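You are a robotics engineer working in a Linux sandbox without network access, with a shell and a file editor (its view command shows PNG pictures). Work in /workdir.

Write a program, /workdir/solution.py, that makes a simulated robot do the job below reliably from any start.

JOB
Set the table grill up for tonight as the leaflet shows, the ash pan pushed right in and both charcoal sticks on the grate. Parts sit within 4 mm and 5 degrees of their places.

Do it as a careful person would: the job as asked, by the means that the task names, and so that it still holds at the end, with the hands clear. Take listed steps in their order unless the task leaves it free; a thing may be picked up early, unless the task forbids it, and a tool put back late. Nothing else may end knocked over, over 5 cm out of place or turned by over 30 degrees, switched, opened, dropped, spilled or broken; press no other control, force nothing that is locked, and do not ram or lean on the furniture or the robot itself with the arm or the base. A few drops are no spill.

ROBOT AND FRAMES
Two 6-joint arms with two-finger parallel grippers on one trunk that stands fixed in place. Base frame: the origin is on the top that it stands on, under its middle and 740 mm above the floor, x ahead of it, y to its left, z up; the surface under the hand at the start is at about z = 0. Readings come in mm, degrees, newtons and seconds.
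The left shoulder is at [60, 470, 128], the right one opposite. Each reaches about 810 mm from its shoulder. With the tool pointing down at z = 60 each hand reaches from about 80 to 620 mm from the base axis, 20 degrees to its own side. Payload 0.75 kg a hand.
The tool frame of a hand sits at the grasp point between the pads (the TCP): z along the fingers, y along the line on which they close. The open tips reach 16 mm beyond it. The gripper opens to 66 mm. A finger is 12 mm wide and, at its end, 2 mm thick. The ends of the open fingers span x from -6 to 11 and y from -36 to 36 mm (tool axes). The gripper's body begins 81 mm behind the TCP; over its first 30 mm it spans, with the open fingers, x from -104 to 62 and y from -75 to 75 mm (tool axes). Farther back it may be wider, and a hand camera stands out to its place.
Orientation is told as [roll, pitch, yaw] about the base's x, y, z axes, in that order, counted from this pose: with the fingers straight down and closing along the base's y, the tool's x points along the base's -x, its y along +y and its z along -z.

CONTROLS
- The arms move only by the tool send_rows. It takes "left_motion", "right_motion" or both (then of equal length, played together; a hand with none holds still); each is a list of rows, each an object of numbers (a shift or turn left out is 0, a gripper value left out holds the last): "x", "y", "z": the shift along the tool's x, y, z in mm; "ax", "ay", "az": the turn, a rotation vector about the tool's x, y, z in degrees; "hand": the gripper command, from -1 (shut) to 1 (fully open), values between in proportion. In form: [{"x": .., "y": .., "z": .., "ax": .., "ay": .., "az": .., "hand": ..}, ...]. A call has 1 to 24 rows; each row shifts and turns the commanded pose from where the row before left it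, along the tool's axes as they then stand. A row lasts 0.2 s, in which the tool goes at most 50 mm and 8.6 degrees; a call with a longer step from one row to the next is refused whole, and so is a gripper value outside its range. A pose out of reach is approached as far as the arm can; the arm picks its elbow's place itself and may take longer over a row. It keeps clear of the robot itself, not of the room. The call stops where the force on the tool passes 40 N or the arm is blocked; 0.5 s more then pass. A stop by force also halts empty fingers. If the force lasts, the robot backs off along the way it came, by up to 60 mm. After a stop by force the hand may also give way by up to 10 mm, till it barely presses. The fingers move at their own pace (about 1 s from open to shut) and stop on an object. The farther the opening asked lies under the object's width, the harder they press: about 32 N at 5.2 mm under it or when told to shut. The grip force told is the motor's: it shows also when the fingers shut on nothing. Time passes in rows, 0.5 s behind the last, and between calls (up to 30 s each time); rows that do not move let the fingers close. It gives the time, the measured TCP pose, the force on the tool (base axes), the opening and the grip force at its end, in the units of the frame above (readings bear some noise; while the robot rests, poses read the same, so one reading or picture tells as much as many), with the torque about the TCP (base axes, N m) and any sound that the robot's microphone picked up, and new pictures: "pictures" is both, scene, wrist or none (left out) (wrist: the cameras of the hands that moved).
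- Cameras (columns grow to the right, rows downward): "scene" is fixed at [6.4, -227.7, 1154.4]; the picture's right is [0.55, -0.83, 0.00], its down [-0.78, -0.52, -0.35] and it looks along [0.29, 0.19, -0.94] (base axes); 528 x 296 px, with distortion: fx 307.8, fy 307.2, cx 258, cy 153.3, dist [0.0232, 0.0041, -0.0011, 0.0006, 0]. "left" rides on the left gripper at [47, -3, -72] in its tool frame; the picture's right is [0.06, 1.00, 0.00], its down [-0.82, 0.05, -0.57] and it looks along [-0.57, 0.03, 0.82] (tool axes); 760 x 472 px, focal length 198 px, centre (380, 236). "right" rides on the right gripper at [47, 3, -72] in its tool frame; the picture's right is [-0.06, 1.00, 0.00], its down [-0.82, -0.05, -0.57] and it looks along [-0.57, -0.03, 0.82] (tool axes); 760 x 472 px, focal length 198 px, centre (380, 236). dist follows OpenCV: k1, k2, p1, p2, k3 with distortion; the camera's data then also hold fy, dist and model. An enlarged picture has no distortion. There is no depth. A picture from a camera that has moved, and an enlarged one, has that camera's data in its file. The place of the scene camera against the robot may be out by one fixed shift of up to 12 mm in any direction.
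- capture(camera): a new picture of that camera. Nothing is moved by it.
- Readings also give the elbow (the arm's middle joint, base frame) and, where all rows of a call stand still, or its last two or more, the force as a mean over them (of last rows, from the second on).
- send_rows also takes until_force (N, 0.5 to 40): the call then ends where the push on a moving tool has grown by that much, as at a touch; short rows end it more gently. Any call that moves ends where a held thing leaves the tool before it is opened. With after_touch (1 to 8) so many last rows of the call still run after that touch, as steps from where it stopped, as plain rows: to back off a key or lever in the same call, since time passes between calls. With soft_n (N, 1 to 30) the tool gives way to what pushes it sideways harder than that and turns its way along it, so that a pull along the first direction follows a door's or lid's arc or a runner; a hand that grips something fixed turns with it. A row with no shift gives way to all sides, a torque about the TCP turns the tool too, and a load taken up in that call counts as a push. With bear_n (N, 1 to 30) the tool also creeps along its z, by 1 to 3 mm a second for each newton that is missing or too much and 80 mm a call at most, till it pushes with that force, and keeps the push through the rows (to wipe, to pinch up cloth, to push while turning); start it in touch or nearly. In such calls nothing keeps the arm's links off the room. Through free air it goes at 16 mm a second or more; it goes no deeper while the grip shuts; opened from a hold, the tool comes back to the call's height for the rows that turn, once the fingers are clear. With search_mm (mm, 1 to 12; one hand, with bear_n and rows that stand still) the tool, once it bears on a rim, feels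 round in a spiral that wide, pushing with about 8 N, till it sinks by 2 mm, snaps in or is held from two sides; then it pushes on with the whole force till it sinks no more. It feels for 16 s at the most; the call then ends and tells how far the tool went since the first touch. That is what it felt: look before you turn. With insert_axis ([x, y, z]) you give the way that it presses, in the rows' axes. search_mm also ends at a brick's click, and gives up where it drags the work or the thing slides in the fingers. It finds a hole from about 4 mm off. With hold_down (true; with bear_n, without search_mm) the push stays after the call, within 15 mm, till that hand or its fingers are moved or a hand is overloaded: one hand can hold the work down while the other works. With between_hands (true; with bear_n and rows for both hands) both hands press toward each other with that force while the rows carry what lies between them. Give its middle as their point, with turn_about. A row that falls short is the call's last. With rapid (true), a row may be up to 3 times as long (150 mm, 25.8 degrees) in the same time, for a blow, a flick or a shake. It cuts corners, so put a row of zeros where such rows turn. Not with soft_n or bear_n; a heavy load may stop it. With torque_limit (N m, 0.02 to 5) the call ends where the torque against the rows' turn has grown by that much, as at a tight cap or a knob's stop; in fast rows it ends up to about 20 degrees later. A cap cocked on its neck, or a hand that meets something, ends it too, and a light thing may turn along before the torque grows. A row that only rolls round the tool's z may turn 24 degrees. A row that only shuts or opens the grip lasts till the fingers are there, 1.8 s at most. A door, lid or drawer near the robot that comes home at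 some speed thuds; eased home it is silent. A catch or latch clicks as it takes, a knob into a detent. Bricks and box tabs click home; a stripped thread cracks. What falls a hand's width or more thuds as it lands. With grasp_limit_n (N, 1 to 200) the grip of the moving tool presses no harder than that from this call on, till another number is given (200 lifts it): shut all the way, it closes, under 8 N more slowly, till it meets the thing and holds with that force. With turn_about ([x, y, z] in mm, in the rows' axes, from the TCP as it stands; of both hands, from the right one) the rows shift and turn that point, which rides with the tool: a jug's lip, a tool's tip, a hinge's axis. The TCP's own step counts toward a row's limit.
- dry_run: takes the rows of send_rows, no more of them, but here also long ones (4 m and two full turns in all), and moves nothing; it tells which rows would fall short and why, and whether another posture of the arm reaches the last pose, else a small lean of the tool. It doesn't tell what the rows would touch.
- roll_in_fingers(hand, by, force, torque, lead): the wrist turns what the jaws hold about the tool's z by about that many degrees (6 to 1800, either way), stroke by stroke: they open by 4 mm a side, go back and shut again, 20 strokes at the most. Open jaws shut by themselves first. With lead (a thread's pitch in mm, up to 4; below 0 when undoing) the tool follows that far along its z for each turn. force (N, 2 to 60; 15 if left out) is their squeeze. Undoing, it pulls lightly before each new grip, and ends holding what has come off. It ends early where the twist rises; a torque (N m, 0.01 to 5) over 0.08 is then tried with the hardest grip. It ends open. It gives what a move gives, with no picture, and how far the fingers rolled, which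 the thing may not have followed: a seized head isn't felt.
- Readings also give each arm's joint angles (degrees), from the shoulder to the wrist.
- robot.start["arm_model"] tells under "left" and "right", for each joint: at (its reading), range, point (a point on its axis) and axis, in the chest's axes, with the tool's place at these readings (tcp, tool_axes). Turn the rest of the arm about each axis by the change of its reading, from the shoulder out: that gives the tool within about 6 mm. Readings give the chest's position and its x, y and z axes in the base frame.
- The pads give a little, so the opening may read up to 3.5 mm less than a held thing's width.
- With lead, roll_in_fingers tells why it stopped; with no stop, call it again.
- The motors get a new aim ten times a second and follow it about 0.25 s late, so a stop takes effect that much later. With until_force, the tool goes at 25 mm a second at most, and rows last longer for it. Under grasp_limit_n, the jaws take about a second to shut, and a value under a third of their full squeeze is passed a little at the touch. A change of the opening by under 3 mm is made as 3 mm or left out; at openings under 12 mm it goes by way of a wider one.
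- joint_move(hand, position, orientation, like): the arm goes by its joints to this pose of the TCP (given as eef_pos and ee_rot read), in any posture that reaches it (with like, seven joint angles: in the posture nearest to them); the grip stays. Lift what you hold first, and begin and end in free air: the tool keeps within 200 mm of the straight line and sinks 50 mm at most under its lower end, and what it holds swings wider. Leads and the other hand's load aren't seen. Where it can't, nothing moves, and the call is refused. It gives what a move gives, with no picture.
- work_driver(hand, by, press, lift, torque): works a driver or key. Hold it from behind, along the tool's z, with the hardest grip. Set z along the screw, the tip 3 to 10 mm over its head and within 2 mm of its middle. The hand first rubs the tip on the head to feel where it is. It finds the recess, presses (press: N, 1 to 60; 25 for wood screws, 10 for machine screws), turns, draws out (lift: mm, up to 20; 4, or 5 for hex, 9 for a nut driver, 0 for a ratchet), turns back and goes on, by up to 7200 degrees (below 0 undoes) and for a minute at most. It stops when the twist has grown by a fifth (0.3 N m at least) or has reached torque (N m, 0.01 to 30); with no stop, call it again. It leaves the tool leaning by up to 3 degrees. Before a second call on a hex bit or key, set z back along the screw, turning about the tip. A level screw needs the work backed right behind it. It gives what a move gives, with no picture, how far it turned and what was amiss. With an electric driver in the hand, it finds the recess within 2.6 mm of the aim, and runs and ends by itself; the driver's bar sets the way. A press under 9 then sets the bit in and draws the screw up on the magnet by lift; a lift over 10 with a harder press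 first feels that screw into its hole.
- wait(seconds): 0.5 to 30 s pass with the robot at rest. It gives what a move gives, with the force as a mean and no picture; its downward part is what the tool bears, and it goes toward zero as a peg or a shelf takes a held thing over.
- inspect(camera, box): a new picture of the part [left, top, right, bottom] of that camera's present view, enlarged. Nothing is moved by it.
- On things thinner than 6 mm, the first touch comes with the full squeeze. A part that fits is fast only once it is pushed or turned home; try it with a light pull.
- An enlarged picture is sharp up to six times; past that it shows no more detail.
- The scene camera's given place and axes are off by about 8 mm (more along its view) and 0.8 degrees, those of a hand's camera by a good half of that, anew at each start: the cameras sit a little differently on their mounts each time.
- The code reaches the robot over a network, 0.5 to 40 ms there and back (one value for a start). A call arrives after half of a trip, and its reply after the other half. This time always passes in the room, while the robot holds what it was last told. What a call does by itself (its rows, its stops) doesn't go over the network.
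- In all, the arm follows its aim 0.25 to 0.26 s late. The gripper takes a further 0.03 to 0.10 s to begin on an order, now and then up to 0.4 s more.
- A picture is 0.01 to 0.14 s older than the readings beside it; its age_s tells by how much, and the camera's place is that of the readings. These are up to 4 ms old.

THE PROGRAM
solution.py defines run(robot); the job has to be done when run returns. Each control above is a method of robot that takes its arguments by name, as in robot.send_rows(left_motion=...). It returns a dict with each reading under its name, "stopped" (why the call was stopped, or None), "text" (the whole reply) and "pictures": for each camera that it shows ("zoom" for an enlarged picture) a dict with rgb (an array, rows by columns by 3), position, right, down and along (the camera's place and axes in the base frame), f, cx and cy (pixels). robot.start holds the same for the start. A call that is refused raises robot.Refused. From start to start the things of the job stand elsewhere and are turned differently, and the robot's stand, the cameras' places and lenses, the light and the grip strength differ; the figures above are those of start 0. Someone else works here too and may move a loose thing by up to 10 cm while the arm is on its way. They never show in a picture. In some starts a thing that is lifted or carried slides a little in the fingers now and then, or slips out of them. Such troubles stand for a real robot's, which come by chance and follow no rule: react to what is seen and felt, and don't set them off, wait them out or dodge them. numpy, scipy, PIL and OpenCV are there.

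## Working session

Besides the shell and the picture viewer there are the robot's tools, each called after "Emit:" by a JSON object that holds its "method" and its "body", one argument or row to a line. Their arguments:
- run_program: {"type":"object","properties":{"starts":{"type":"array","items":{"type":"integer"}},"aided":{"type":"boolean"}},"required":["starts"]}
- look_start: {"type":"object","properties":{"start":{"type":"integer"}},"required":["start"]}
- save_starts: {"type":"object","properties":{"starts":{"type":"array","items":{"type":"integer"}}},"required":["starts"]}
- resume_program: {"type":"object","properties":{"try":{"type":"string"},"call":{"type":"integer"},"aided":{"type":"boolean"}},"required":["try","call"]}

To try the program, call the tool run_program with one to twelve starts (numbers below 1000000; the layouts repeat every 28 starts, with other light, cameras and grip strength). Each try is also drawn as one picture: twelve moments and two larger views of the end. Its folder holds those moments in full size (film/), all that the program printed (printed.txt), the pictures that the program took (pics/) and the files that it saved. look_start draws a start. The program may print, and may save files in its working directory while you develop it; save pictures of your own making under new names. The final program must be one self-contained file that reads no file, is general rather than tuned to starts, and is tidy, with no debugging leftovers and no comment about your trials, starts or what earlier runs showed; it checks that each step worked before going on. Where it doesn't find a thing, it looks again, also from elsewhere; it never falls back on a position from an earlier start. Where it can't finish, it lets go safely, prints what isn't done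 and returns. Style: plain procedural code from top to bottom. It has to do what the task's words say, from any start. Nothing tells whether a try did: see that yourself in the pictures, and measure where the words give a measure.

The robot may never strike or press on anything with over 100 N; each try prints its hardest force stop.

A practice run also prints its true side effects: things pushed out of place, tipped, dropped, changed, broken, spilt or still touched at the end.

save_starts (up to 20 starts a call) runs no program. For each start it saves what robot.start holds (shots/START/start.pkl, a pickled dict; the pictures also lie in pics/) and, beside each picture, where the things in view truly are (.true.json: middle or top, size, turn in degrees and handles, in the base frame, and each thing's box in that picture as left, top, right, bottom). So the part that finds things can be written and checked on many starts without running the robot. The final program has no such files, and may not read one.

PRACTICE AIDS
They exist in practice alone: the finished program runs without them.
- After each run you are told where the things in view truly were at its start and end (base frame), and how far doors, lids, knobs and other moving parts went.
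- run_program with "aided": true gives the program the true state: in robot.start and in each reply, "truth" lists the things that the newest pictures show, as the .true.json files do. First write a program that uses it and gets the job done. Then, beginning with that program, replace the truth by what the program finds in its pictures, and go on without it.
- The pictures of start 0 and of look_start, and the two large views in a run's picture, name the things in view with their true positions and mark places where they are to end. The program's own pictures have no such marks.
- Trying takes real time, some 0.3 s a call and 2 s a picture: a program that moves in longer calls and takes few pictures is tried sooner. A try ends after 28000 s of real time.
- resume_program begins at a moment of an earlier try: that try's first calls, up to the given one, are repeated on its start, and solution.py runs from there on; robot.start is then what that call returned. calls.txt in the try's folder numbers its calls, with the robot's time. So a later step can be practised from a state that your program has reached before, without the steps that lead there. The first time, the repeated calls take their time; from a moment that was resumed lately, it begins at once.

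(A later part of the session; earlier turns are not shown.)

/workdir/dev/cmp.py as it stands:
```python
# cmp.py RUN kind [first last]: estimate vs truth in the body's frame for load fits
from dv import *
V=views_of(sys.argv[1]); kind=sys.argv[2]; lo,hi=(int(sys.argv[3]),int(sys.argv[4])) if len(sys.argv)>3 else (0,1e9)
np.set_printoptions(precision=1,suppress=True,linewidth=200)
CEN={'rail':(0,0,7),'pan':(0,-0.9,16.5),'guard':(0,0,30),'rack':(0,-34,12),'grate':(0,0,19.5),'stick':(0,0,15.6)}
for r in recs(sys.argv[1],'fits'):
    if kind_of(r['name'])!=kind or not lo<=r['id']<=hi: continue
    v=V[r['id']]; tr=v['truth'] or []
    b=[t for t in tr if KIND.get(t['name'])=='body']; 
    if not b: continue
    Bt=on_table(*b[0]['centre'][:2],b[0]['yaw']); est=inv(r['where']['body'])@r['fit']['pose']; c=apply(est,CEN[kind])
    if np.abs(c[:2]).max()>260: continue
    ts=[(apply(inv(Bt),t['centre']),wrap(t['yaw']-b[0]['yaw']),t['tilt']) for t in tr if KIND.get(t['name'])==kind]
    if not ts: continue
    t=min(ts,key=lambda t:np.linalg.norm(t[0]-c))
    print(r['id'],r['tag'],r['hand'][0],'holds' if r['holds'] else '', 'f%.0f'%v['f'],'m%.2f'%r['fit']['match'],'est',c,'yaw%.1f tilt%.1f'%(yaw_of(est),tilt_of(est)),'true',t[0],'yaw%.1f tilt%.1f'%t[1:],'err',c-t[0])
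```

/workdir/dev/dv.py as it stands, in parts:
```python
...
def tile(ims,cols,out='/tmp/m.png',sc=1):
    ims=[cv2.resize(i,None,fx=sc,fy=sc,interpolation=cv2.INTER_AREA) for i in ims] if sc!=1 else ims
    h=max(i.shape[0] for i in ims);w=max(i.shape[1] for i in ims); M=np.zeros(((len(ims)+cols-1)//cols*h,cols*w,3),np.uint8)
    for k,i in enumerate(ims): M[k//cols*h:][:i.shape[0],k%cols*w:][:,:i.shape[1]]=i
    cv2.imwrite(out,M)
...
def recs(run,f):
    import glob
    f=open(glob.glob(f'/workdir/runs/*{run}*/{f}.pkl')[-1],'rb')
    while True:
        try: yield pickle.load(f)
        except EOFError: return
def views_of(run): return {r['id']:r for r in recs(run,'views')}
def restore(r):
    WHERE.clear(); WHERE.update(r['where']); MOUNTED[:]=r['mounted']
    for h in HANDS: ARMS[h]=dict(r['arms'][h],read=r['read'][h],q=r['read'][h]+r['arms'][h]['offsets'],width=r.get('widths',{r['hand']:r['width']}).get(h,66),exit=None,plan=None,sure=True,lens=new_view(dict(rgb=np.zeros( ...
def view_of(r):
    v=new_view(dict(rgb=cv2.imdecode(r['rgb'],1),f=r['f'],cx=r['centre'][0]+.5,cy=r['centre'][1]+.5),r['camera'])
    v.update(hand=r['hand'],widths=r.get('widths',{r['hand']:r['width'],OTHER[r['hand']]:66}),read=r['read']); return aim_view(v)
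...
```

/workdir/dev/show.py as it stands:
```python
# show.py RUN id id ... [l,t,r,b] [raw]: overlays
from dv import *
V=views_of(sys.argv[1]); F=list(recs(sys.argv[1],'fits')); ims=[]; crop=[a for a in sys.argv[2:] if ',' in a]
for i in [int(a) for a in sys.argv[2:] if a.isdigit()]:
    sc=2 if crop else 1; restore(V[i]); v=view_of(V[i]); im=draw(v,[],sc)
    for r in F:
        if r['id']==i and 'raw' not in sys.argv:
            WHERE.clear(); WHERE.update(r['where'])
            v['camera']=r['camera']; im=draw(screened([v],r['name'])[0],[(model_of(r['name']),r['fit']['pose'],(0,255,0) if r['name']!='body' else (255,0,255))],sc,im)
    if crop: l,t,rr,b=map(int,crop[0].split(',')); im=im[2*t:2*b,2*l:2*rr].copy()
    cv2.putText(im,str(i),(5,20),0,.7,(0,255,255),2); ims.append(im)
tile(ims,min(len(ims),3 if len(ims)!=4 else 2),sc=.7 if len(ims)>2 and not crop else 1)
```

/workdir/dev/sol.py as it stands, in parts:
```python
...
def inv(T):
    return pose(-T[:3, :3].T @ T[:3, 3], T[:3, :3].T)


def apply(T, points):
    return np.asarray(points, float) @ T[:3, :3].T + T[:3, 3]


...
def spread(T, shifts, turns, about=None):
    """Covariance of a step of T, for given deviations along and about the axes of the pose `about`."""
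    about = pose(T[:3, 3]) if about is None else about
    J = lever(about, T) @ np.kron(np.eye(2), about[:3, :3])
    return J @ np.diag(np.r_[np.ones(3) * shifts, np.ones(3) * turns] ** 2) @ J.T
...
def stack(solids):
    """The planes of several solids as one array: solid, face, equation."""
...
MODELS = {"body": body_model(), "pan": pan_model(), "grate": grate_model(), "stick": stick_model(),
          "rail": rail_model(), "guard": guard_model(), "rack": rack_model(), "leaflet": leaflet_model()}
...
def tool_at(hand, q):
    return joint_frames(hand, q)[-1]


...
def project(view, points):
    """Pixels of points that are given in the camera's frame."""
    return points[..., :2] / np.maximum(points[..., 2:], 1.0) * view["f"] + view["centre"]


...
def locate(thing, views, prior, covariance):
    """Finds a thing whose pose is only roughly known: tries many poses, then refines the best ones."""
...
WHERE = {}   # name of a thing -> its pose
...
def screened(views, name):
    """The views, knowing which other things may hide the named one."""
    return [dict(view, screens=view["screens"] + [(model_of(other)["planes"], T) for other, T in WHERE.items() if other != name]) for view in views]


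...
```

```bash
cd /workdir; grep -n "pan" runs/027_start173/log.txt | sed -n 1,60p | cut -c1-170; grep -n "" runs/027_start173/log.txt | sed -n 20,75p | cut -c1-150
```

```text
1:47 t127 found pan [(np.float64(1.59), array([ 234., -341.])), (np.float64(1.42), array([ 262., -339.])), (np.float64(1.28), array([ 259., -349.]))]
11:50 t164 observe pan #17 0.84/0.60/232 [-1.   1.9 -0.5 -0.  -0.5  0.9]
21:69 t192 aside pan ('right', (-49, 0), array([ 0.,  0., -1.]), array([ 241. , -305.1]))
22:72 t201 observe pan #23 0.79/0.59/298 [-1.7  0.7 -0.7  0.1  0.1  1.3]
25:74 t203 observe pan #24 0.81/0.46/275 [ 1.3 -0.2  0.7 -0.2 -0.1 -0.2]
28:78 t208 observe pan #25 0.81/0.69/212 [-1.1  0.3  0.1  0.1 -0.8 -0.1]
29:81 t211 shut pan [ 0.3 -0.4 -0.7] 2.5
30:84 t214 load pan #26 0.78/0.57/209 [-1.4 -0.9 -4.6 -0.2  4.2 -0.2]
31:86 t219 load pan #27 0.81/0.67/210 [ 0.  -0.  -0.2 -0.  -0.2 -0. ]
34:93 t228 observe pan #28 0.80/0.73/278 [-1.  -0.4 -0.1 -0.  -0.5  0.2]
35:93 t228 plan pan right [ 0.   0.3 -0.9]
36:96 t236 observe pan #29 0.92/0.87/250 [-0.7  0.4 -0.3  0.2  0.1 -0.3]
37:98 t238 observe pan #30 0.87/0.83/163 [-0.3  0.  -0.1 -0.   0.   0. ]
40:101 t241 observe pan #31 0.81/0.76/138 [ 0.1 -0.1  0.5  0.   0.1  0.1]
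41:102 t243 shut pan [ 0.1  1.3 -0.9] 13.3
42:105 t246 load pan #32 0.83/0.74/102 [-0.1 -0.2  0.9  0.2  0.   0.1]
43:108 t255 load pan #33 0.82/0.72/102 [-0.2 -0.4 -0.  -0.4  0.   0.1]
47:110 t257 settled pan [-0.1  0.   0.5 -0.  -0.1 -0.1]
50:112 t259 load pan #34 0.83/0.68/102 [ 0.2  0.1  0.   0.1 -0.  -0.1]
51:112 t259 at pan 0 [-0.8  1.   1.2  0.1  0.  -0.1] 1.1
52:115 t262 settled pan [ 0.3  0.2  0.7 -0.1  0.  -0.2]
57:119 t266 load pan #35 0.82/0.71/102 [ 0.5  0.1  2.2  1.8 -0.1 -0.4]
58:119 t266 at pan 0 [-0.6 45.5  6.2 -0.1 -0.1  0.1] 45.7
60:121 t268 load pan #36 0.85/0.72/102 [ 0.   0.   0.1  0.2 -0.1 -0.1]
61:125 t272 settled pan [-0.6 -0.9 -0.1 -0.3  0.   0.3]
66:129 t276 load pan #37 0.86/0.70/101 [ 0.1  0.4  6.3  5.6 -0.  -0.1]
67:129 t276 at pan 1 [-0.4 45.7  1.3 -3.5 -0.1  0.3] 47.9
69:131 t279 load pan #38 0.84/0.69/101 [-0.  -0.1 -0.2 -0.2  0.   0. ]
70:133 t280 settled pan [-0.9 -0.7  1.3 -0.1 -0.  -0. ]
75:137 t285 load pan #39 0.80/0.70/72 [-0.   0.   4.4  3.7  0.2 -0. ]
76:137 t285 at pan 2 [-1.  43.7 -1.4 -1.9  0.2  0.3] 45.1
78:139 t287 load pan #40 0.83/0.69/100 [-0.  -0.1  0.2  0.1 -0.   0. ]
79:140 t288 settled pan [-0.6  0.6 -0.7 -0.1 -0.   0.1]
84:144 t292 load pan #41 0.81/0.63/71 [-0.   0.4  5.2  4.8  0.  -0. ]
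85:144 t292 at pan 3 [-1.  41.6 -0.  -3.4  0.1  0.3] 43.7
87:146 t294 load pan #42 0.83/0.65/71 [ 0.  -0.   0.1  0.1 -0.   0. ]
88:147 t296 settled pan [-0.8 -0.6 -0.5  0.1  0.2 -0.1]
97:155 t305 load pan #43 0.77/0.58/70 [-0.1  1.9  4.4  5.   0.1  0.1]
98:155 t305 at pan 4 [-1.1  1.6 -3.2 -3.7 -0.1  0. ] 3.7
99:159 t308 settled pan [-0.  -1.8 -1.6 -0.2  0.1  0.1]
106:171 t339 load pan #46 0.85/0.67/100 [-0.1 -2.4 -9.3 -8.1 -0.1  0.1]
109:178 t348 observe pan #47 0.93/0.81/162 [-0.6 -0.4  0.1  0.2 -0.3 -0.3]
113:201 t403 observe pan #55 0.82/0.75/302 [ 1.5 -0.5 -1.1 -0.  -0.2  0. ]
121:201 t403 plan pan right [ 0.   0.3 -0.9]
122:204 t414 observe pan #58 0.93/0.80/250 [ 0.2 -0.3 -0.2 -0.  -0.   0. ]
124:206 t416 observe pan #59 0.88/0.78/159 [-0.4  0.2  0.3 -0.   0.1  0. ]
127:210 t420 observe pan #60 0.82/0.74/138 [-0.2 -0.4  0.2 -0.   0.2  0.2]
128:211 t422 shut pan [-0.3  0.6 -0.3] 13.3
129:214 t425 load pan #61 0.80/0.68/102 [-0.1 -0.4  0.6  0.2  0.1  0. ]
130:217 t434 load pan #62 0.83/0.72/102 [-0.1 -0.3 -0.1 -0.4  0.1  0. ]
134:218 t435 settled pan [-0.1 -0.3  0.1  0.1  0.2  0.1]
137:220 t438 load pan #63 0.85/0.70/102 [ 0.  -0.1  0.1  0.   0.   0. ]
138:220 t438 at pan 0 [-0.4  0.8  0.9  0.  -0.3 -0.2] 1.0
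139:221 t439 settled pan [ 0.2  0.2 -0.2  0.1 -0.3 -0.1]
144:225 t444 load pan #64 0.77/0.71/76 [ 0.  -0.1 -0.  -0.  -0.  -0.1]
145:225 t444 at pan 0 [-0.8  1.1  0.2 -0.2  0.1  0.3] 1.5
146:226 t445 settled pan [-0.1  0.3  0.3 -0.1  0.2 -0.1]
151:230 t451 load pan #65 0.79/0.68/76 [ 0.1 -0.1 -0.4 -0.3 -0.1 -0.1]
152:230 t451 at pan 0 [1.  1.  1.2 1.1 0.2 0. ] 1.0
153:234 t454 settled pan [ 0.3 -0.9 -0.1 -0.1  0.2  0. ]
20:69 t192 observe stick 1 #22 0.82/0.80/191 [ 0.7 -1.7 -0.3 -0.  -0.1  0.5]
21:69 t192 aside pan ('right', (-49, 0), array([ 0.,  0., -1.]), array([ 241. , -305.1]))
22:72 t201 observe pan #23 0.79/0.59/298 [-1.7  0.7 -0.7  0.1  0.1  1.3]
23:72 t201 observe rail 1 #23 0.84/0.76/109 [-0.2  0.5  0.3 -0.2  0.   0.4]
24:72 t201 observe stick 2 #23 0.85/0.66/152 [ 0.  -1.5 -0.8  0.2  0.2 -0. ]
25:74 t203 observe pan #24 0.81/0.46/275 [ 1.3 -0.2  0.7 -0.2 -0.1 -0.2]
26:76 t206 ease [ 0.5 -1.3 -0.2  0.1 -0.1  0.1] [ 1.9 -0.1  4.6]
27:77 t207 ease [ 0.3 -0.6 -0.2  0.1 -0.1 -0.1] [1.9 1.  5.1]
28:78 t208 observe pan #25 0.81/0.69/212 [-1.1  0.3  0.1  0.1 -0.8 -0.1]
29:81 t211 shut pan [ 0.3 -0.4 -0.7] 2.5
30:84 t214 load pan #26 0.78/0.57/209 [-1.4 -0.9 -4.6 -0.2  4.2 -0.2]
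31:86 t219 load pan #27 0.81/0.67/210 [ 0.  -0.  -0.2 -0.  -0.2 -0. ]
32:86 t219 observe stick 2 #27 0.95/0.90/54 [ 0.3 -1.2 -0.  -0.  -0.1  0.3]
33:88 t223 ease [ 0.  -0.7 -0.8  0.1  0.1  0. ] [1.6 1.3 5.1]
34:93 t228 observe pan #28 0.80/0.73/278 [-1.  -0.4 -0.1 -0.  -0.5  0.2]
35:93 t228 plan pan right [ 0.   0.3 -0.9]
36:96 t236 observe pan #29 0.92/0.87/250 [-0.7  0.4 -0.3  0.2  0.1 -0.3]
37:98 t238 observe pan #30 0.87/0.83/163 [-0.3  0.  -0.1 -0.   0.   0. ]
38:99 t239 ease [ 0.5 -0.6  1.   0.1  0.2  0.2] [-1.4  2.9  4.5]
39:100 t240 ease [-0.8  0.7  0.4 -0.  -0.1  0.4] [-0.9  0.9  4.9]
40:101 t241 observe pan #31 0.81/0.76/138 [ 0.1 -0.1  0.5  0.   0.1  0.1]
41:102 t243 shut pan [ 0.1  1.3 -0.9] 13.3
42:105 t246 load pan #32 0.83/0.74/102 [-0.1 -0.2  0.9  0.2  0.   0.1]
43:108 t255 load pan #33 0.82/0.72/102 [-0.2 -0.4 -0.  -0.4  0.   0.1]
44:108 t255 observe rail 1 #33 0.89/0.80/86 [-0.3  0.4  0.2 -0.2  0.1  0.4]
45:108 t255 observe stick 1 #33 0.81/0.91/154 [ 2.1 -1.  -1.5  0.1  0.1 -0.2]
46:108 t255 observe body #33 0.69/0.61/90 [-0.3  0.  -0.8 -0.2  0.   0. ]
47:110 t257 settled pan [-0.1  0.   0.5 -0.  -0.1 -0.1]
48:111 t258 ease [-0.1  1.2  0.4  0.4 -0.1 -0.3] [-3.7 -6.5 -1.3]
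49:112 t259 observe body #34 0.66/0.61/79 [-0.   0.1 -0.1 -0.2 -0.  -0. ]
50:112 t259 load pan #34 0.83/0.68/102 [ 0.2  0.1  0.   0.1 -0.  -0.1]
51:112 t259 at pan 0 [-0.8  1.   1.2  0.1  0.  -0.1] 1.1
52:115 t262 settled pan [ 0.3  0.2  0.7 -0.1  0.  -0.2]
53:116 t263 ease [ 3.7  7.7  6.1  1.4 -0.9  0.2] [-10.2 -18.7   0.2]
54:117 t264 ease [ 3.6  7.7  6.   1.5 -0.7  0.3] [ -7.7 -17.2  -2. ]
55:118 t265 ease [ 3.5  7.6  5.6  1.4 -1.  -0.1] [ -6.7 -13.2  -4. ]
56:119 t266 observe body #35 0.68/0.61/79 [ 0.1  0.4  0.5  0.  -0.1 -0. ]
57:119 t266 load pan #35 0.82/0.71/102 [ 0.5  0.1  2.2  1.8 -0.1 -0.4]
58:119 t266 at pan 0 [-0.6 45.5  6.2 -0.1 -0.1  0.1] 45.7
59:121 t268 observe body #36 0.74/0.71/78 [-0.   0.  -1.  -0.4  0.1  0. ]
60:121 t268 load pan #36 0.85/0.72/102 [ 0.   0.   0.1  0.2 -0.1 -0.1]
61:125 t272 settled pan [-0.6 -0.9 -0.1 -0.3  0.   0.3]
62:126 t273 ease [ 4.7  9.9  8.5  2.  -1.  -0.2] [-11.1 -22.   -2.9]
63:127 t274 ease [ 4.8  9.3  7.8  2.2 -1.   0.1] [-10.9 -15.  -10.5]
64:128 t276 ease [ 4.6  9.   7.4  2.1 -1.1  0. ] [ -7.6 -13.3 -11.6]
65:129 t276 observe body #37 0.62/0.62/82 [ 0.   0.2  0.6  0.  -0.1  0. ]
66:129 t276 load pan #37 0.86/0.70/101 [ 0.1  0.4  6.3  5.6 -0.  -0.1]
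67:129 t276 at pan 1 [-0.4 45.7  1.3 -3.5 -0.1  0.3] 47.9
68:131 t279 observe body #38 0.68/0.68/45 [-0.   0.5 -0.8 -0.1 -0.   0. ]
69:131 t279 load pan #38 0.84/0.69/101 [-0.  -0.1 -0.2 -0.2  0.   0. ]
70:133 t280 settled pan [-0.9 -0.7  1.3 -0.1 -0.  -0. ]
71:134 t282 ease [ 4.7  9.6  6.6  1.8 -1.   0.2] [-11.5 -22.5  -3.3]
72:135 t283 ease [ 3.9  8.1  4.7  1.7 -1.1  0.2] [-10.9 -22.1  -6.2]
73:136 t284 ease [ 3.3  7.8  4.3  1.8 -0.5  0.2] [ -6.8 -14.2  -7. ]
74:137 t285 observe body #39 0.48/0.47/58 [ 0.1  0.2  0.6 -0.1 -0.   0. ]
75:137 t285 load pan #39 0.80/0.70/72 [-0.   0.   4.4  3.7  0.2 -0. ]
```

```bash
cd /workdir/dev; export OMP_NUM_THREADS=1 OPENBLAS_NUM_THREADS=1; python3 cmp.py 027_start173 pan 32 66 2>&1 | cut -c1-220; python3 show.py 027_start173 34 35 63 64
```

```text
32 load r holds f198 m0.83 est [  82.7 -259.8   72.3] yaw-91.6 tilt0.4 true [  80.8 -260.6   73. ] yaw-92.0 tilt1.0 err [ 1.9  0.8 -0.7]
33 load r holds f198 m0.82 est [  -0.2 -173.8   46.1] yaw0.3 tilt0.7 true [  -0.5 -175.8   47. ] yaw0.0 tilt1.0 err [ 0.4  2.  -0.9]
34 load r holds f198 m0.83 est [   0.8 -155.3   46.8] yaw0.1 tilt0.1 true [  -0.1 -157.5   48. ] yaw0.0 tilt1.0 err [ 0.8  2.1 -1.2]
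35 load r holds f198 m0.82 est [   0.6 -145.9   41.8] yaw-0.1 tilt0.1 true [   0.1 -147.2   43. ] yaw0.0 tilt0.0 err [ 0.5  1.2 -1.2]
36 load r holds f198 m0.85 est [  -0.9 -152.6   50. ] yaw-0.3 tilt0.5 true [  -1.1 -153.5   51. ] yaw0.0 tilt0.0 err [ 0.2  0.9 -1. ]
37 load r holds f198 m0.86 est [   0.4 -147.1   46.6] yaw-0.3 tilt3.5 true [  -0.3 -148.5   48. ] yaw0.0 tilt2.0 err [ 0.7  1.5 -1.4]
38 load r holds f198 m0.84 est [  -1.5 -152.3   55.6] yaw0.2 tilt0.9 true [  -2.  -153.9   57. ] yaw0.0 tilt0.0 err [ 0.5  1.6 -1.4]
39 load r holds f198 m0.80 est [   0.9 -144.7   49.4] yaw-0.3 tilt1.9 true [   0.2 -149.4   51. ] yaw0.0 tilt1.0 err [ 0.8  4.7 -1.6]
40 load r holds f198 m0.83 est [  -1.9 -153.6   49.4] yaw0.4 tilt0.7 true [  -1.8 -158.4   50. ] yaw0.0 tilt0.0 err [-0.   4.8 -0.6]
41 load r holds f198 m0.81 est [   1.  -142.9   48. ] yaw-0.3 tilt3.4 true [   1.  -148.9   49. ] yaw0.0 tilt3.0 err [-0.1  6.  -1. ]
42 load r holds f198 m0.83 est [   0.3 -147.2   55.3] yaw-0.0 tilt1.6 true [   0.7 -152.5   56. ] yaw0.0 tilt1.0 err [-0.4  5.4 -0.7]
43 load r holds f198 m0.77 est [   1.1 -103.1   51.1] yaw-0.0 tilt3.7 true [   1.9 -148.5   48. ] yaw0.0 tilt3.0 err [-0.8 45.4  3.1]
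46 load r holds f198 m0.85 est [   6.7 -213.2   85.8] yaw-75.1 tilt12.7 true [   4.5 -215.1   86. ] yaw-75.0 tilt13.0 err [ 2.2  1.9 -0.2]
47 observe r  f198 m0.93 est [  12.6 -211.4   16.6] yaw-74.8 tilt0.4 true [  10.7 -214.    17. ] yaw-75.0 tilt0.0 err [ 1.9  2.6 -0.4]
55 observe r  f198 m0.82 est [  13.1 -213.1   15.5] yaw-74.9 tilt0.5 true [  10.7 -214.    17. ] yaw-75.0 tilt0.0 err [ 2.4  0.9 -1.5]
58 observe r  f198 m0.93 est [  13.  -211.9   16.4] yaw-74.9 tilt0.4 true [  10.7 -214.    17. ] yaw-75.0 tilt0.0 err [ 2.3  2.1 -0.6]
59 observe r  f198 m0.88 est [  13.1 -211.5   16.6] yaw-74.9 tilt0.3 true [  10.7 -214.    17. ] yaw-75.0 tilt0.0 err [ 2.4  2.5 -0.4]
60 observe r  f198 m0.82 est [  12.7 -211.5   16.8] yaw-74.6 tilt0.1 true [  10.7 -214.    17. ] yaw-75.0 tilt0.0 err [ 1.9  2.5 -0.2]
61 load r holds f198 m0.80 est [  10.9 -211.5   73. ] yaw-74.8 tilt0.4 true [   8.  -213.2   73. ] yaw-75.0 tilt1.0 err [2.9 1.7 0. ]
62 load r holds f198 m0.83 est [   0.4 -174.3   47.3] yaw-0.2 tilt0.8 true [  -0.9 -177.2   48. ] yaw0.0 tilt1.0 err [ 1.4  2.9 -0.7]
63 load r holds f198 m0.85 est [   0.5 -155.2   47.1] yaw0.2 tilt0.3 true [  -1.  -157.9   48. ] yaw0.0 tilt1.0 err [ 1.5  2.7 -0.9]
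64 load r holds f198 m0.77 est [   0.8 -101.6   47.8] yaw-0.3 tilt0.2 true [   0.3 -102.9   49. ] yaw0.0 tilt1.0 err [ 0.4  1.3 -1.2]
65 load r holds f198 m0.79 est [ -1.1 -43.   45.8] yaw-0.0 tilt1.2 true [ -1.6 -43.9  47. ] yaw0.0 tilt1.0 err [ 0.5  0.9 -1.2]
66 load r holds f198 m0.81 est [  0.1 -29.7  44. ] yaw-0.2 tilt0.4 true [ -0.6 -30.9  45. ] yaw0.0 tilt0.0 err [ 0.7  1.2 -1. ]
```

View /tmp/m.png

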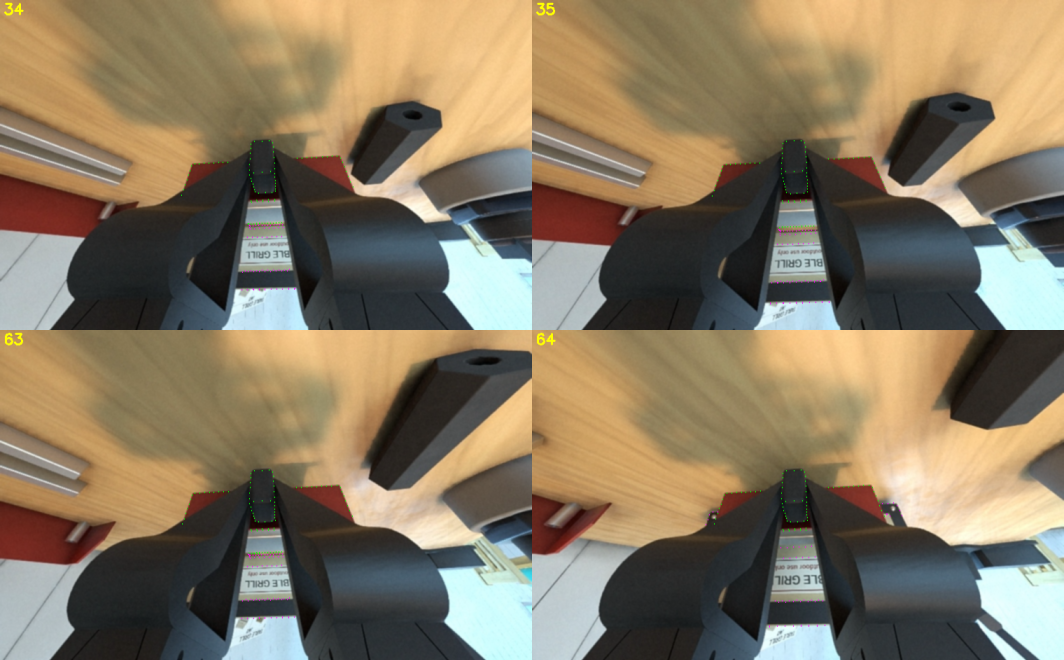

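```bash
cd /workdir/dev; export OMP_NUM_THREADS=1 OPENBLAS_NUM_THREADS=1; cat > z2.py <<'EOF'
from y3 import *
np.set_printoptions(precision=2,suppress=True,linewidth=200)
run=sys.argv[1]; a,b=int(sys.argv[2]),int(sys.argv[3])
V=views_of(run)
for d in recs(run,'drives'):
    if a<=d['call']<=b:
        v=[r for r in V.values() if r['call']<=d['call']][-1]; B=v['where']['body']; off=v['arms'][d['hand']]['offsets']
        P=lambda q:inv(B)@tool_at(d['hand'],q+off)@inv(d['grasp'])
        far=lambda q:apply(P(q),(0,73,0))
        print(d['call'],'q',d['q'].round(0),'dq',d['q']-d['start'],'err',d['read']-d['q'],d['way'],'far',far(d['q']).round(1),'->',far(d['read']).round(1))
EOF
python3 z2.py 027_start173 108 146; echo;  python3 z2.py 027_start173 216 232
```

```text
109 q [ 64. -20. 148.  -5.  29.   6.] dq [ 0.18 -0.12 -0.08 -0.27 -0.28  0.68] err [-0.22  0.1  -0.24  0.31  0.19 -0.82] [ 1 -1 -1 -1 -1  1] far [ -0.3 -98.3  31.1] -> [ -0.7 -97.6  31.5]
110 q [ 64. -20. 148.  -5.  29.   6.] dq [ 0.22 -0.1   0.24 -0.31 -0.19  0.82] err [-0.17  0.11  0.03  0.38 -0.12 -0.58] [ 1 -1  1 -1 -1  1] far [ -0.3 -98.3  31.1] -> [ -0.5 -98.3  30.5]
111 q [ 64. -16. 145.  -5.  29.   6.] dq [ 0.07  3.65 -3.2  -0.33 -0.48  0.44] err [-0.21  0.04 -0.05  0.2   0.38 -0.64] [ 0  1 -1 -1 -1  1] far [ -0.3 -80.3  31. ] -> [ -0.2 -81.5  29.7]
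113 q [ 64. -16. 145.  -5.  29.   6.] dq [ 0.23 -0.03 -0.21 -0.13  0.14  0.44] err [ 0.02  0.02  0.09 -0.04  0.13  0.09] [ 1  0 -1 -1  1  1] far [ -0.  -80.3  31.7] -> [  0.1 -81.4  30.4]
114 q [ 64. -16. 145.  -5.  29.   6.] dq [-0.02 -0.02 -0.09  0.04 -0.13 -0.09] err [ 0.01 -0.03 -0.26 -0.06  0.2  -0.44] [ 0  0 -1  0 -1 -1] far [ -0.  -80.3  31.7] -> [ -1.  -79.1  33.2]
115 q [ 64. -16. 145.  -5.  29.   6.] dq [-0.01  0.03  0.26  0.06 -0.2   0.44] err [-0.01  0.01  0.18  0.15 -0.27 -0.34] [ 0  0  1  0 -1  1] far [ -0.  -80.3  31.7] -> [ -0.8 -80.5  31.2]
116 q [ 64. -12. 142.  -4.  29.   6.] dq [-0.08  3.54 -3.33  0.   -0.19 -0.01] err [-0.11  0.08  0.98  0.13  0.58  0.05] [ 0  1 -1  0 -1  0] far [ -0.5 -62.4  31.3] -> [  0.5 -71.7  21.3]
117 q [ 64. -12. 142.  -4.  29.   6.] dq [ 0.11 -0.08 -0.98 -0.13 -0.58 -0.05] err [ 0.04  0.09  0.94 -0.3   0.64  0.51] [ 1  0 -1 -1 -1  0] far [ -0.5 -62.4  31.3] -> [  0.7 -71.6  21.3]
118 q [ 64. -12. 142.  -4.  29.   6.] dq [-0.04 -0.09 -0.94  0.3  -0.64 -0.51] err [-0.3   0.08  0.83  0.59  0.82 -0.78] [ 0 -1 -1  1 -1 -1] far [ -0.5 -62.4  31.3] -> [ -0.2 -71.5  21.5]
120 q [ 64. -15. 143.  -4.  32.   5.] dq [ 0.32 -2.99  0.63 -0.28  2.43  0.39] err [ 0.13  0.58 -0.51  0.05  0.03  0.32] [ 1 -1  1 -1  1  1] far [ -0.3 -80.1  34.4] -> [ -0.6 -77.6  34. ]
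122 q [ 64. -15. 143.  -4.  33.   5.] dq [-0.3  -0.26 -0.1   0.32  0.81 -0.8 ] err [ 0.3   0.17 -0.56 -0.29  0.24  0.52] [-1 -1 -1  1  1 -1] far [ -0.4 -80.2  33.5] -> [ -1.2 -77.6  35.6]
123 q [ 64. -15. 143.  -4.  33.   5.] dq [-0.3  -0.17  0.56  0.29 -0.24 -0.52] err [-0.26  0.15 -0.48  0.59  0.07 -0.71] [-1 -1  1  1 -1 -1] far [ -0.4 -80.2  33.5] -> [ -0.5 -77.4  35.8]
124 q [ 64. -15. 143.  -4.  33.   5.] dq [ 0.26 -0.15  0.48 -0.59 -0.07  0.71] err [-0.14  0.06 -0.05  0.28 -0.29 -0.22] [ 1 -1  1 -1 -1  1] far [ -0.4 -80.2  33.5] -> [ -0.  -78.9  34.4]
125 q [ 64. -15. 143.  -4.  33.   5.] dq [ 0.14 -0.06  0.05 -0.28  0.29  0.22] err [-0.05  0.07 -0.04  0.07 -0.29  0.21] [ 1  0  0 -1  1  1] far [ -0.4 -80.2  33.5] -> [  0.4 -79.   34.2]
126 q [ 64. -12. 139.  -4.  33.   5.] dq [-0.04  3.48 -3.27  0.01 -0.13 -0.15] err [-0.14  0.31  1.21  0.11  0.76 -0.37] [ 0  1 -1  0  0 -1] far [  0.1 -61.4  33.8] -> [  0.4 -73.4  19.8]
127 q [ 64. -12. 139.  -4.  33.   5.] dq [ 0.14 -0.31 -1.21 -0.11 -0.76  0.37] err [ 0.1   0.35  0.99 -0.3   1.03  0.35] [ 1 -1 -1 -1 -1  1] far [  0.1 -61.4  33.8] -> [  0.5 -72.9  20.3]
128 q [ 64. -12. 139.  -4.  33.   5.] dq [-0.1  -0.35 -0.99  0.3  -1.03 -0.35] err [ 0.01  0.34  0.9  -0.07  1.11  0.06] [-1 -1 -1  1 -1 -1] far [  0.1 -61.4  33.8] -> [  0.4 -72.5  20.8]
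130 q [ 64. -12. 138.  -4.  40.   5.] dq [ 0.11 -0.82 -2.09  0.03  6.39 -0.19] err [ 0.4  -0.26 -0.12 -0.49 -0.47  0.52] [ 1 -1 -1  0  1 -1] far [ -0.4 -80.3  36. ] -> [ -1.6 -77.3  40.3]
132 q [ 64. -12. 138.  -4.  40.   5.] dq [-0.36  0.43  0.07  0.4   0.32 -0.42] err [ 0.38  0.29 -0.12 -0.35  0.28  0.55] [-1  1  0  1  1 -1] far [ -0.4 -79.9  34.7] -> [ -1.5 -80.6  32.7]
133 q [ 64. -12. 138.  -4.  40.   5.] dq [-0.38 -0.29  0.12  0.35 -0.28 -0.55] err [-0.19  0.34 -0.01  0.19 -0.41 -0.32] [-1 -1  1  1 -1 -1] far [ -0.4 -79.9  34.7] -> [ -0.  -78.8  33.7]
134 q [ 64.  -8. 135.  -4.  40.   4.] dq [ 0.01  3.25 -3.38 -0.05  0.16  0.05] err [-0.1   0.09  1.17  0.07  0.83  0.09] [ 0  1 -1  0  1  0] far [ -0.2 -61.1  34. ] -> [  0.7 -72.6  22.2]
135 q [ 64.  -8. 135.  -4.  40.   4.] dq [ 0.1  -0.09 -1.17 -0.07 -0.83 -0.09] err [-0.16  0.09  0.72  0.19  1.22 -0.1 ] [ 1  0 -1  0 -1  0] far [ -0.2 -61.1  34. ] -> [  0.6 -71.   24.3]
136 q [ 64.  -8. 135.  -4.  40.   4.] dq [ 0.16 -0.09 -0.72 -0.19 -1.22  0.1 ] err [ 0.15  0.06  0.66 -0.65  1.17  0.77] [ 1 -1 -1 -1 -1  1] far [ -0.2 -61.1  34. ] -> [  1.4 -70.3  25.1]
138 q [ 64.  -9. 136.  -4.  43.   5.] dq [ 0.13 -0.55  0.56  0.41  1.89 -0.39] err [ 0.17 -0.41  0.07 -0.14 -0.22 -0.15] [ 1 -1  1  1  1 -1] far [ -0.8 -80.5  29.7] -> [ -2.2 -79.5  32.8]
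140 q [ 64.  -9. 136.  -4.  43.   5.] dq [-0.33  0.54 -0.04  0.4   0.09 -0.15] err [-0.2  -0.18  0.01  0.08  0.12 -0.19] [-1  1  0  1  1 -1] far [ -0.8 -80.7  29.2] -> [  0.2 -81.   30.1]
141 q [ 64.  -6. 132.  -4.  43.   4.] dq [ 0.02  3.31 -3.48 -0.02  0.19  0.01] err [-0.03  0.07  0.49 -0.31  0.8   0.49] [ 0  1 -1  0  1  0] far [ -0.1 -62.9  29.8] -> [  1.7 -69.5  23.6]
142 q [ 64.  -6. 132.  -4.  43.   4.] dq [ 0.03 -0.07 -0.49  0.31 -0.8  -0.49] err [-0.05  0.19  0.21 -0.28  1.23  0.41] [ 0  0 -1  1 -1 -1] far [ -0.1 -62.9  29.8] -> [  1.6 -69.5  23.4]
143 q [ 64.  -6. 132.  -4.  43.   4.] dq [ 0.05 -0.19 -0.21  0.28 -1.23 -0.41] err [-0.06  0.19  0.2  -0.26  1.19  0.34] [ 0 -1 -1  1 -1 -1] far [ -0.1 -62.9  29.8] -> [  1.5 -69.2  23.6]
145 q [ 64.  -6. 132.  -4.  49.   4.] dq [-0.15 -0.54 -0.53  0.21  4.42 -0.55] err [ 0.05 -0.26 -0.89  0.14 -0.28 -0.01] [-1 -1 -1  1  1 -1] far [  0.9 -80.5  31.5] -> [  0.2 -73.   40.4]

216 q [ 65. -11. 140.  -5.  29.   6.] dq [ -21.33  -11.68   19.21   20.75  -31.98 -106.09] err [ 0.13 -0.11  0.04 -0.52  0.5   0.7 ] [ 0  1 -1  0 -1  0] far [  0.  -98.5  31.5] -> [   0.9 -100.5   30.2]
218 q [ 64. -11. 140.  -5.  29.   6.] dq [-0.17  0.09  0.02  0.5  -0.71 -0.67] err [ 0.19  0.06 -0.04 -0.51 -0.04  0.65] [-1  1  0  1 -1 -1] far [  0.1 -98.3  31.4] -> [  0.3 -98.   31.4]
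219 q [ 64.  -8. 137.  -5.  29.   6.] dq [-0.27  3.25 -3.38  0.57  0.14 -0.78] err [-0.24  0.05 -0.04  0.72  0.23 -1.02] [-1  1 -1  1  1 -1] far [  0.1 -80.3  31.3] -> [ -0.6 -81.   30.3]
221 q [ 64.  -8. 137.  -5.  29.   6.] dq [ 0.45  0.01 -0.19 -0.97  0.15  1.3 ] err [-0.16  0.01 -0.12  0.55  0.31 -0.69] [ 1  0 -1 -1  1  1] far [  0.  -80.3  31.7] -> [ -0.5 -80.7  31.4]
222 q [ 64.  -5. 133.  -5.  30.   6.] dq [-0.02  3.18 -3.47 -0.13  0.22  0.12] err [ 0.05  0.34 -0.18 -0.01 -0.04 -0.18] [ 0  1 -1 -1  1  0] far [ -0.3 -62.6  31.4] -> [ -1.2 -61.7  30.1]
223 q [ 64.  -2. 129.  -5.  30.   6.] dq [-0.07  2.73 -3.39 -0.12  0.46  0.3 ] err [-0.    0.05 -0.09  0.09  0.26 -0.48] [ 0  1 -1 -1  1  1] far [ -0.2 -44.5  31.5] -> [ -1.2 -44.9  30.8]
224 q [ 64.   1. 126.  -5.  31.   6.] dq [-0.01  2.95 -3.58 -0.21  0.35  0.58] err [-0.02 -0.06  0.06 -0.29 -0.03  0.38] [ 0  1 -1 -1  1  1] far [  0.  -26.3  31.5] -> [  1.3 -26.5  31.8]
226 q [ 64.   2. 125.  -5.  31.   6.] dq [-0.03  0.23 -0.46  0.35  0.45 -0.57] err [ 0.02 -0.05  0.17 -0.18 -0.25  0.05] [ 0  1 -1  1  1 -1] far [  0.2 -25.4  31.6] -> [  0.3 -25.6  31.6]
227 q [ 64.   5. 121.  -5.  32.   6.] dq [-0.06  3.22 -4.14  0.11  0.96 -0.12] err [ 0.01 -0.22  0.25  0.03 -0.12 -0.13] [ 0  1 -1  1  1  0] far [ 0.2 -6.2 31.2] -> [-0.2 -7.1 31.8]
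228 q [ 64.   8. 117.  -5.  33.   6.] dq [-0.06  3.4  -4.53  0.08  1.27  0.03] err [ 0.1   0.17 -0.15 -0.1   0.11  0.07] [ 0  1 -1  0  1  0] far [ 0.2 13.2 30.8] -> [-0.5 13.5 30. ]
229 q [ 64.  11. 113.  -5.  35.   5.] dq [-0.14  2.98 -4.28  0.2   1.22 -0.16] err [ 0.12 -0.   -0.12 -0.    0.39  0.03] [-1  1 -1  1  1 -1] far [ 0.2 32.6 30.4] -> [-0.9 31.9 30. ]
231 q [ 64.  11. 113.  -4.  33.   5.] dq [-0.29 -0.36  0.87  0.46 -1.66 -0.59] err [ 0.09  0.23  0.01  0.    0.11 -0.01] [-1 -1  1  1 -1 -1] far [ 0.1 31.7 32. ] -> [-0.8 30.9 29.3]
232 q [ 64.  11. 113.  -4.  33.   5.] dq [-0.09 -0.23 -0.01 -0.   -0.11  0.01] err [-0.06  0.17 -0.01 -0.26  0.39  0.31] [-1 -1  0  0 -1  0] far [ 0.1 31.7 32. ] -> [ 1.7 30.1 29. ]
```

```bash
cd /workdir/dev; export OMP_NUM_THREADS=1 OPENBLAS_NUM_THREADS=1; cat show.py; cat > z3.py <<'EOF'
from y3 import *
for run in sorted(glob.glob('/workdir/runs/02[67]_*')):
    run=os.path.basename(run); V=views_of(run)
    for i,r in V.items():
        if 'pan' in r['mounted'] or 'body' not in r['where'] or i<14: continue
        c=apply(inv(r['where']['body']),r['camera'][:3,3]); p=apply(inv(r['camera'])@r['where']['body'],(0,-75,43)); 
        if c[1]<-150 and c[2]<300 and p[2]>50 and abs(p[0]/p[2])<1.2 and abs(p[1]/p[2])<0.8 and not r['arms'][r['hand']]['holds']: print(run,i,c.round(),round(r['f']),round(r['f']/p[2],2),(p[:2]/p[2]*r['f']+r['centre']).round())
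EOF
python3 z3.py | sort -k7 | awk '{print}' | head -50
```

```text
# show.py RUN id id ... [l,t,r,b] [raw]: overlays
from dv import *
V=views_of(sys.argv[1]); F=list(recs(sys.argv[1],'fits')); ims=[]; crop=[a for a in sys.argv[2:] if ',' in a]
for i in [int(a) for a in sys.argv[2:] if a.isdigit()]:
    sc=2 if crop else 1; restore(V[i]); v=view_of(V[i]); im=draw(v,[],sc)
    for r in F:
        if r['id']==i and 'raw' not in sys.argv:
            WHERE.clear(); WHERE.update(r['where'])
            v['camera']=r['camera']; im=draw(screened([v],r['name'])[0],[(model_of(r['name']),r['fit']['pose'],(0,255,0) if r['name']!='body' else (255,0,255))],sc,im)
    if crop: l,t,rr,b=map(int,crop[0].split(',')); im=im[2*t:2*b,2*l:2*rr].copy()
    cv2.putText(im,str(i),(5,20),0,.7,(0,255,255),2); ims.append(im)
tile(ims,min(len(ims),3 if len(ims)!=4 else 2),sc=.7 if len(ims)>2 and not crop else 1)
027_start181 34 [-273. -357.  224.] 198 0.53 [390. 351.]
027_start181 35 [-385. -309.  133.] 198 0.57 [539. 307.]
027_start181 36 [-377. -310.   99.] 198 0.62 [553. 324.]
027_start181 37 [-370. -308.   72.] 198 0.66 [563. 343.]
026_start142 53 [-220. -302.  133.] 198 0.72 [264. 300.]
026_start142 46 [-245. -161.  226.] 198 0.76 [506. 282.]
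026_start142 54 [-222. -297.  104.] 198 0.78 [257. 322.]
027_start181 23 [-295. -327.  132.] 198 0.78 [607. 307.]
026_start135 34 [-198. -283.  225.] 198 0.84 [585. 254.]
026_start142 55 [-220. -291.   76.] 198 0.85 [246. 345.]
026_start142 52 [-215. -273.  138.] 198 0.88 [240. 358.]
027_start173 58 [-133. -245.  129.] 198 1.07 [527. 259.]
027_start181 22 [-103. -249.  131.] 198 1.08 [264. 299.]
027_start173 22 [-108. -252.  130.] 198 1.1 [247. 300.]
027_start173 47 [-131. -246.  115.] 198 1.11 [531. 272.]
027_start175 17 [-143. -245.  153.] 198 1.17 [583. 293.]
027_start173 59 [-129. -244.  100.] 198 1.19 [545. 287.]
027_start181 17 [-127. -174.  145.] 198 1.26 [512. 251.]
027_start175 18 [-143. -244.  122.] 198 1.37 [617. 329.]
027_start173 60 [-123. -243.   69.] 198 1.38 [571. 323.]
027_start181 18 [-123. -173.  116.] 198 1.47 [534. 281.]
027_start181 19 [-122. -172.   85.] 198 1.76 [561. 326.]
026_start157 28 [ 187. -211.  226.] 198 0.71 [426. 289.]
027_start182 22 [ 266. -159.  135.] 198 0.88 [285. 372.]
026_start138 22 [ 173. -221.  137.] 198 0.88 [375. 320.]
026_start142 27 [  16. -274.  185.] 198 0.88 [428. 304.]
026_start142 28 [  13. -270.  153.] 198 1.0 [430. 328.]
027_start173 17 [ -68. -256.  145.] 198 1.0 [452. 290.]
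027_start173 18 [ -67. -252.  113.] 198 1.14 [460. 319.]
026_start142 29 [  16. -269.  121.] 198 1.16 [440. 363.]
027_start180 23 [ 102. -213.  133.] 198 1.2 [257. 239.]
027_start173 19 [ -65. -251.   84.] 198 1.31 [474. 357.]
027_start178 36 [   2. -180.  154.] 198 1.32 [379. 195.]
027_start179 34 [  -4. -177.  156.] 198 1.34 [366. 188.]
027_start169 32 [   1. -180.  152.] 198 1.34 [373. 195.]
026_start164 36 [  -1. -179.  150.] 198 1.35 [371. 195.]
026_start140 48 [   8. -175.  155.] 198 1.35 [387. 190.]
027_start172 52 [  -0. -180.  149.] 198 1.36 [374. 196.]
026_start157 54 [   2. -171.  156.] 198 1.37 [377. 189.]
027_start182 36 [   5. -179.  150.] 198 1.37 [383. 184.]
026_start138 38 [  -2. -173.  153.] 198 1.38 [382. 188.]
026_start142 64 [  -3. -174.  151.] 198 1.39 [380. 192.]
026_start135 44 [  -1. -175.  147.] 198 1.4 [385. 192.]
026_start143 72 [   8. -173.  146.] 198 1.42 [385. 196.]
027_start173 67 [  -6. -173.  144.] 198 1.43 [377. 199.]
026_start162 84 [  -2. -172.  146.] 198 1.44 [382. 188.]
027_start180 46 [   1. -168.  148.] 198 1.45 [376. 191.]
027_start175 34 [  -0. -172.  147.] 198 1.46 [382. 176.]
027_start181 46 [  -0. -169.  146.] 198 1.47 [384. 185.]
026_start118 32 [  -2. -167.  144.] 198 1.49 [370. 190.]
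```

```bash
cd /workdir/dev; export OMP_NUM_THREADS=1 OPENBLAS_NUM_THREADS=1; cat > z4.py <<'EOF'
from y3 import *
# rectified view of the body's front face
ims=[]
for run,i in (('027_start181',19),('027_start173',60),('027_start180',23),('027_start173',19),('026_start142',29),('027_start175',18)):
    V=views_of(run); restore(V[i]); v=view_of(V[i]); B=WHERE['body']
    f=locate(MODELS['body'],screened([v],'body'),B,spread(B,3,1)); 
    xs,zs=np.meshgrid(np.arange(-70,70,.25),np.arange(80,10,-.25)); P=np.stack([xs,0*xs-75,zs],-1)
    raw=cv2.imdecode(V[i]['rgb'],1)[:,:,::-1].copy()
    im=cv2.remap(raw,project(v,apply(inv(v['camera'])@f['pose'],P)).astype('f4'),None,cv2.INTER_CUBIC)
    for x in (-53,53):
        for z in (28,58): cv2.drawMarker(im,(int((x+70)*4),int((80-z)*4)),(0,0,255),cv2.MARKER_CROSS,14,1)
    for z in (28,58): cv2.drawMarker(im,(280,int((80-z)*4)),(0,0,255),cv2.MARKER_CROSS,14,1)
    cv2.putText(im,'%.2f'%f['match'],(5,20),0,.6,(0,255,255),2); ims.append(im)
tile(ims,2)
EOF
python3 z4.py
```

```text
(no output)
```

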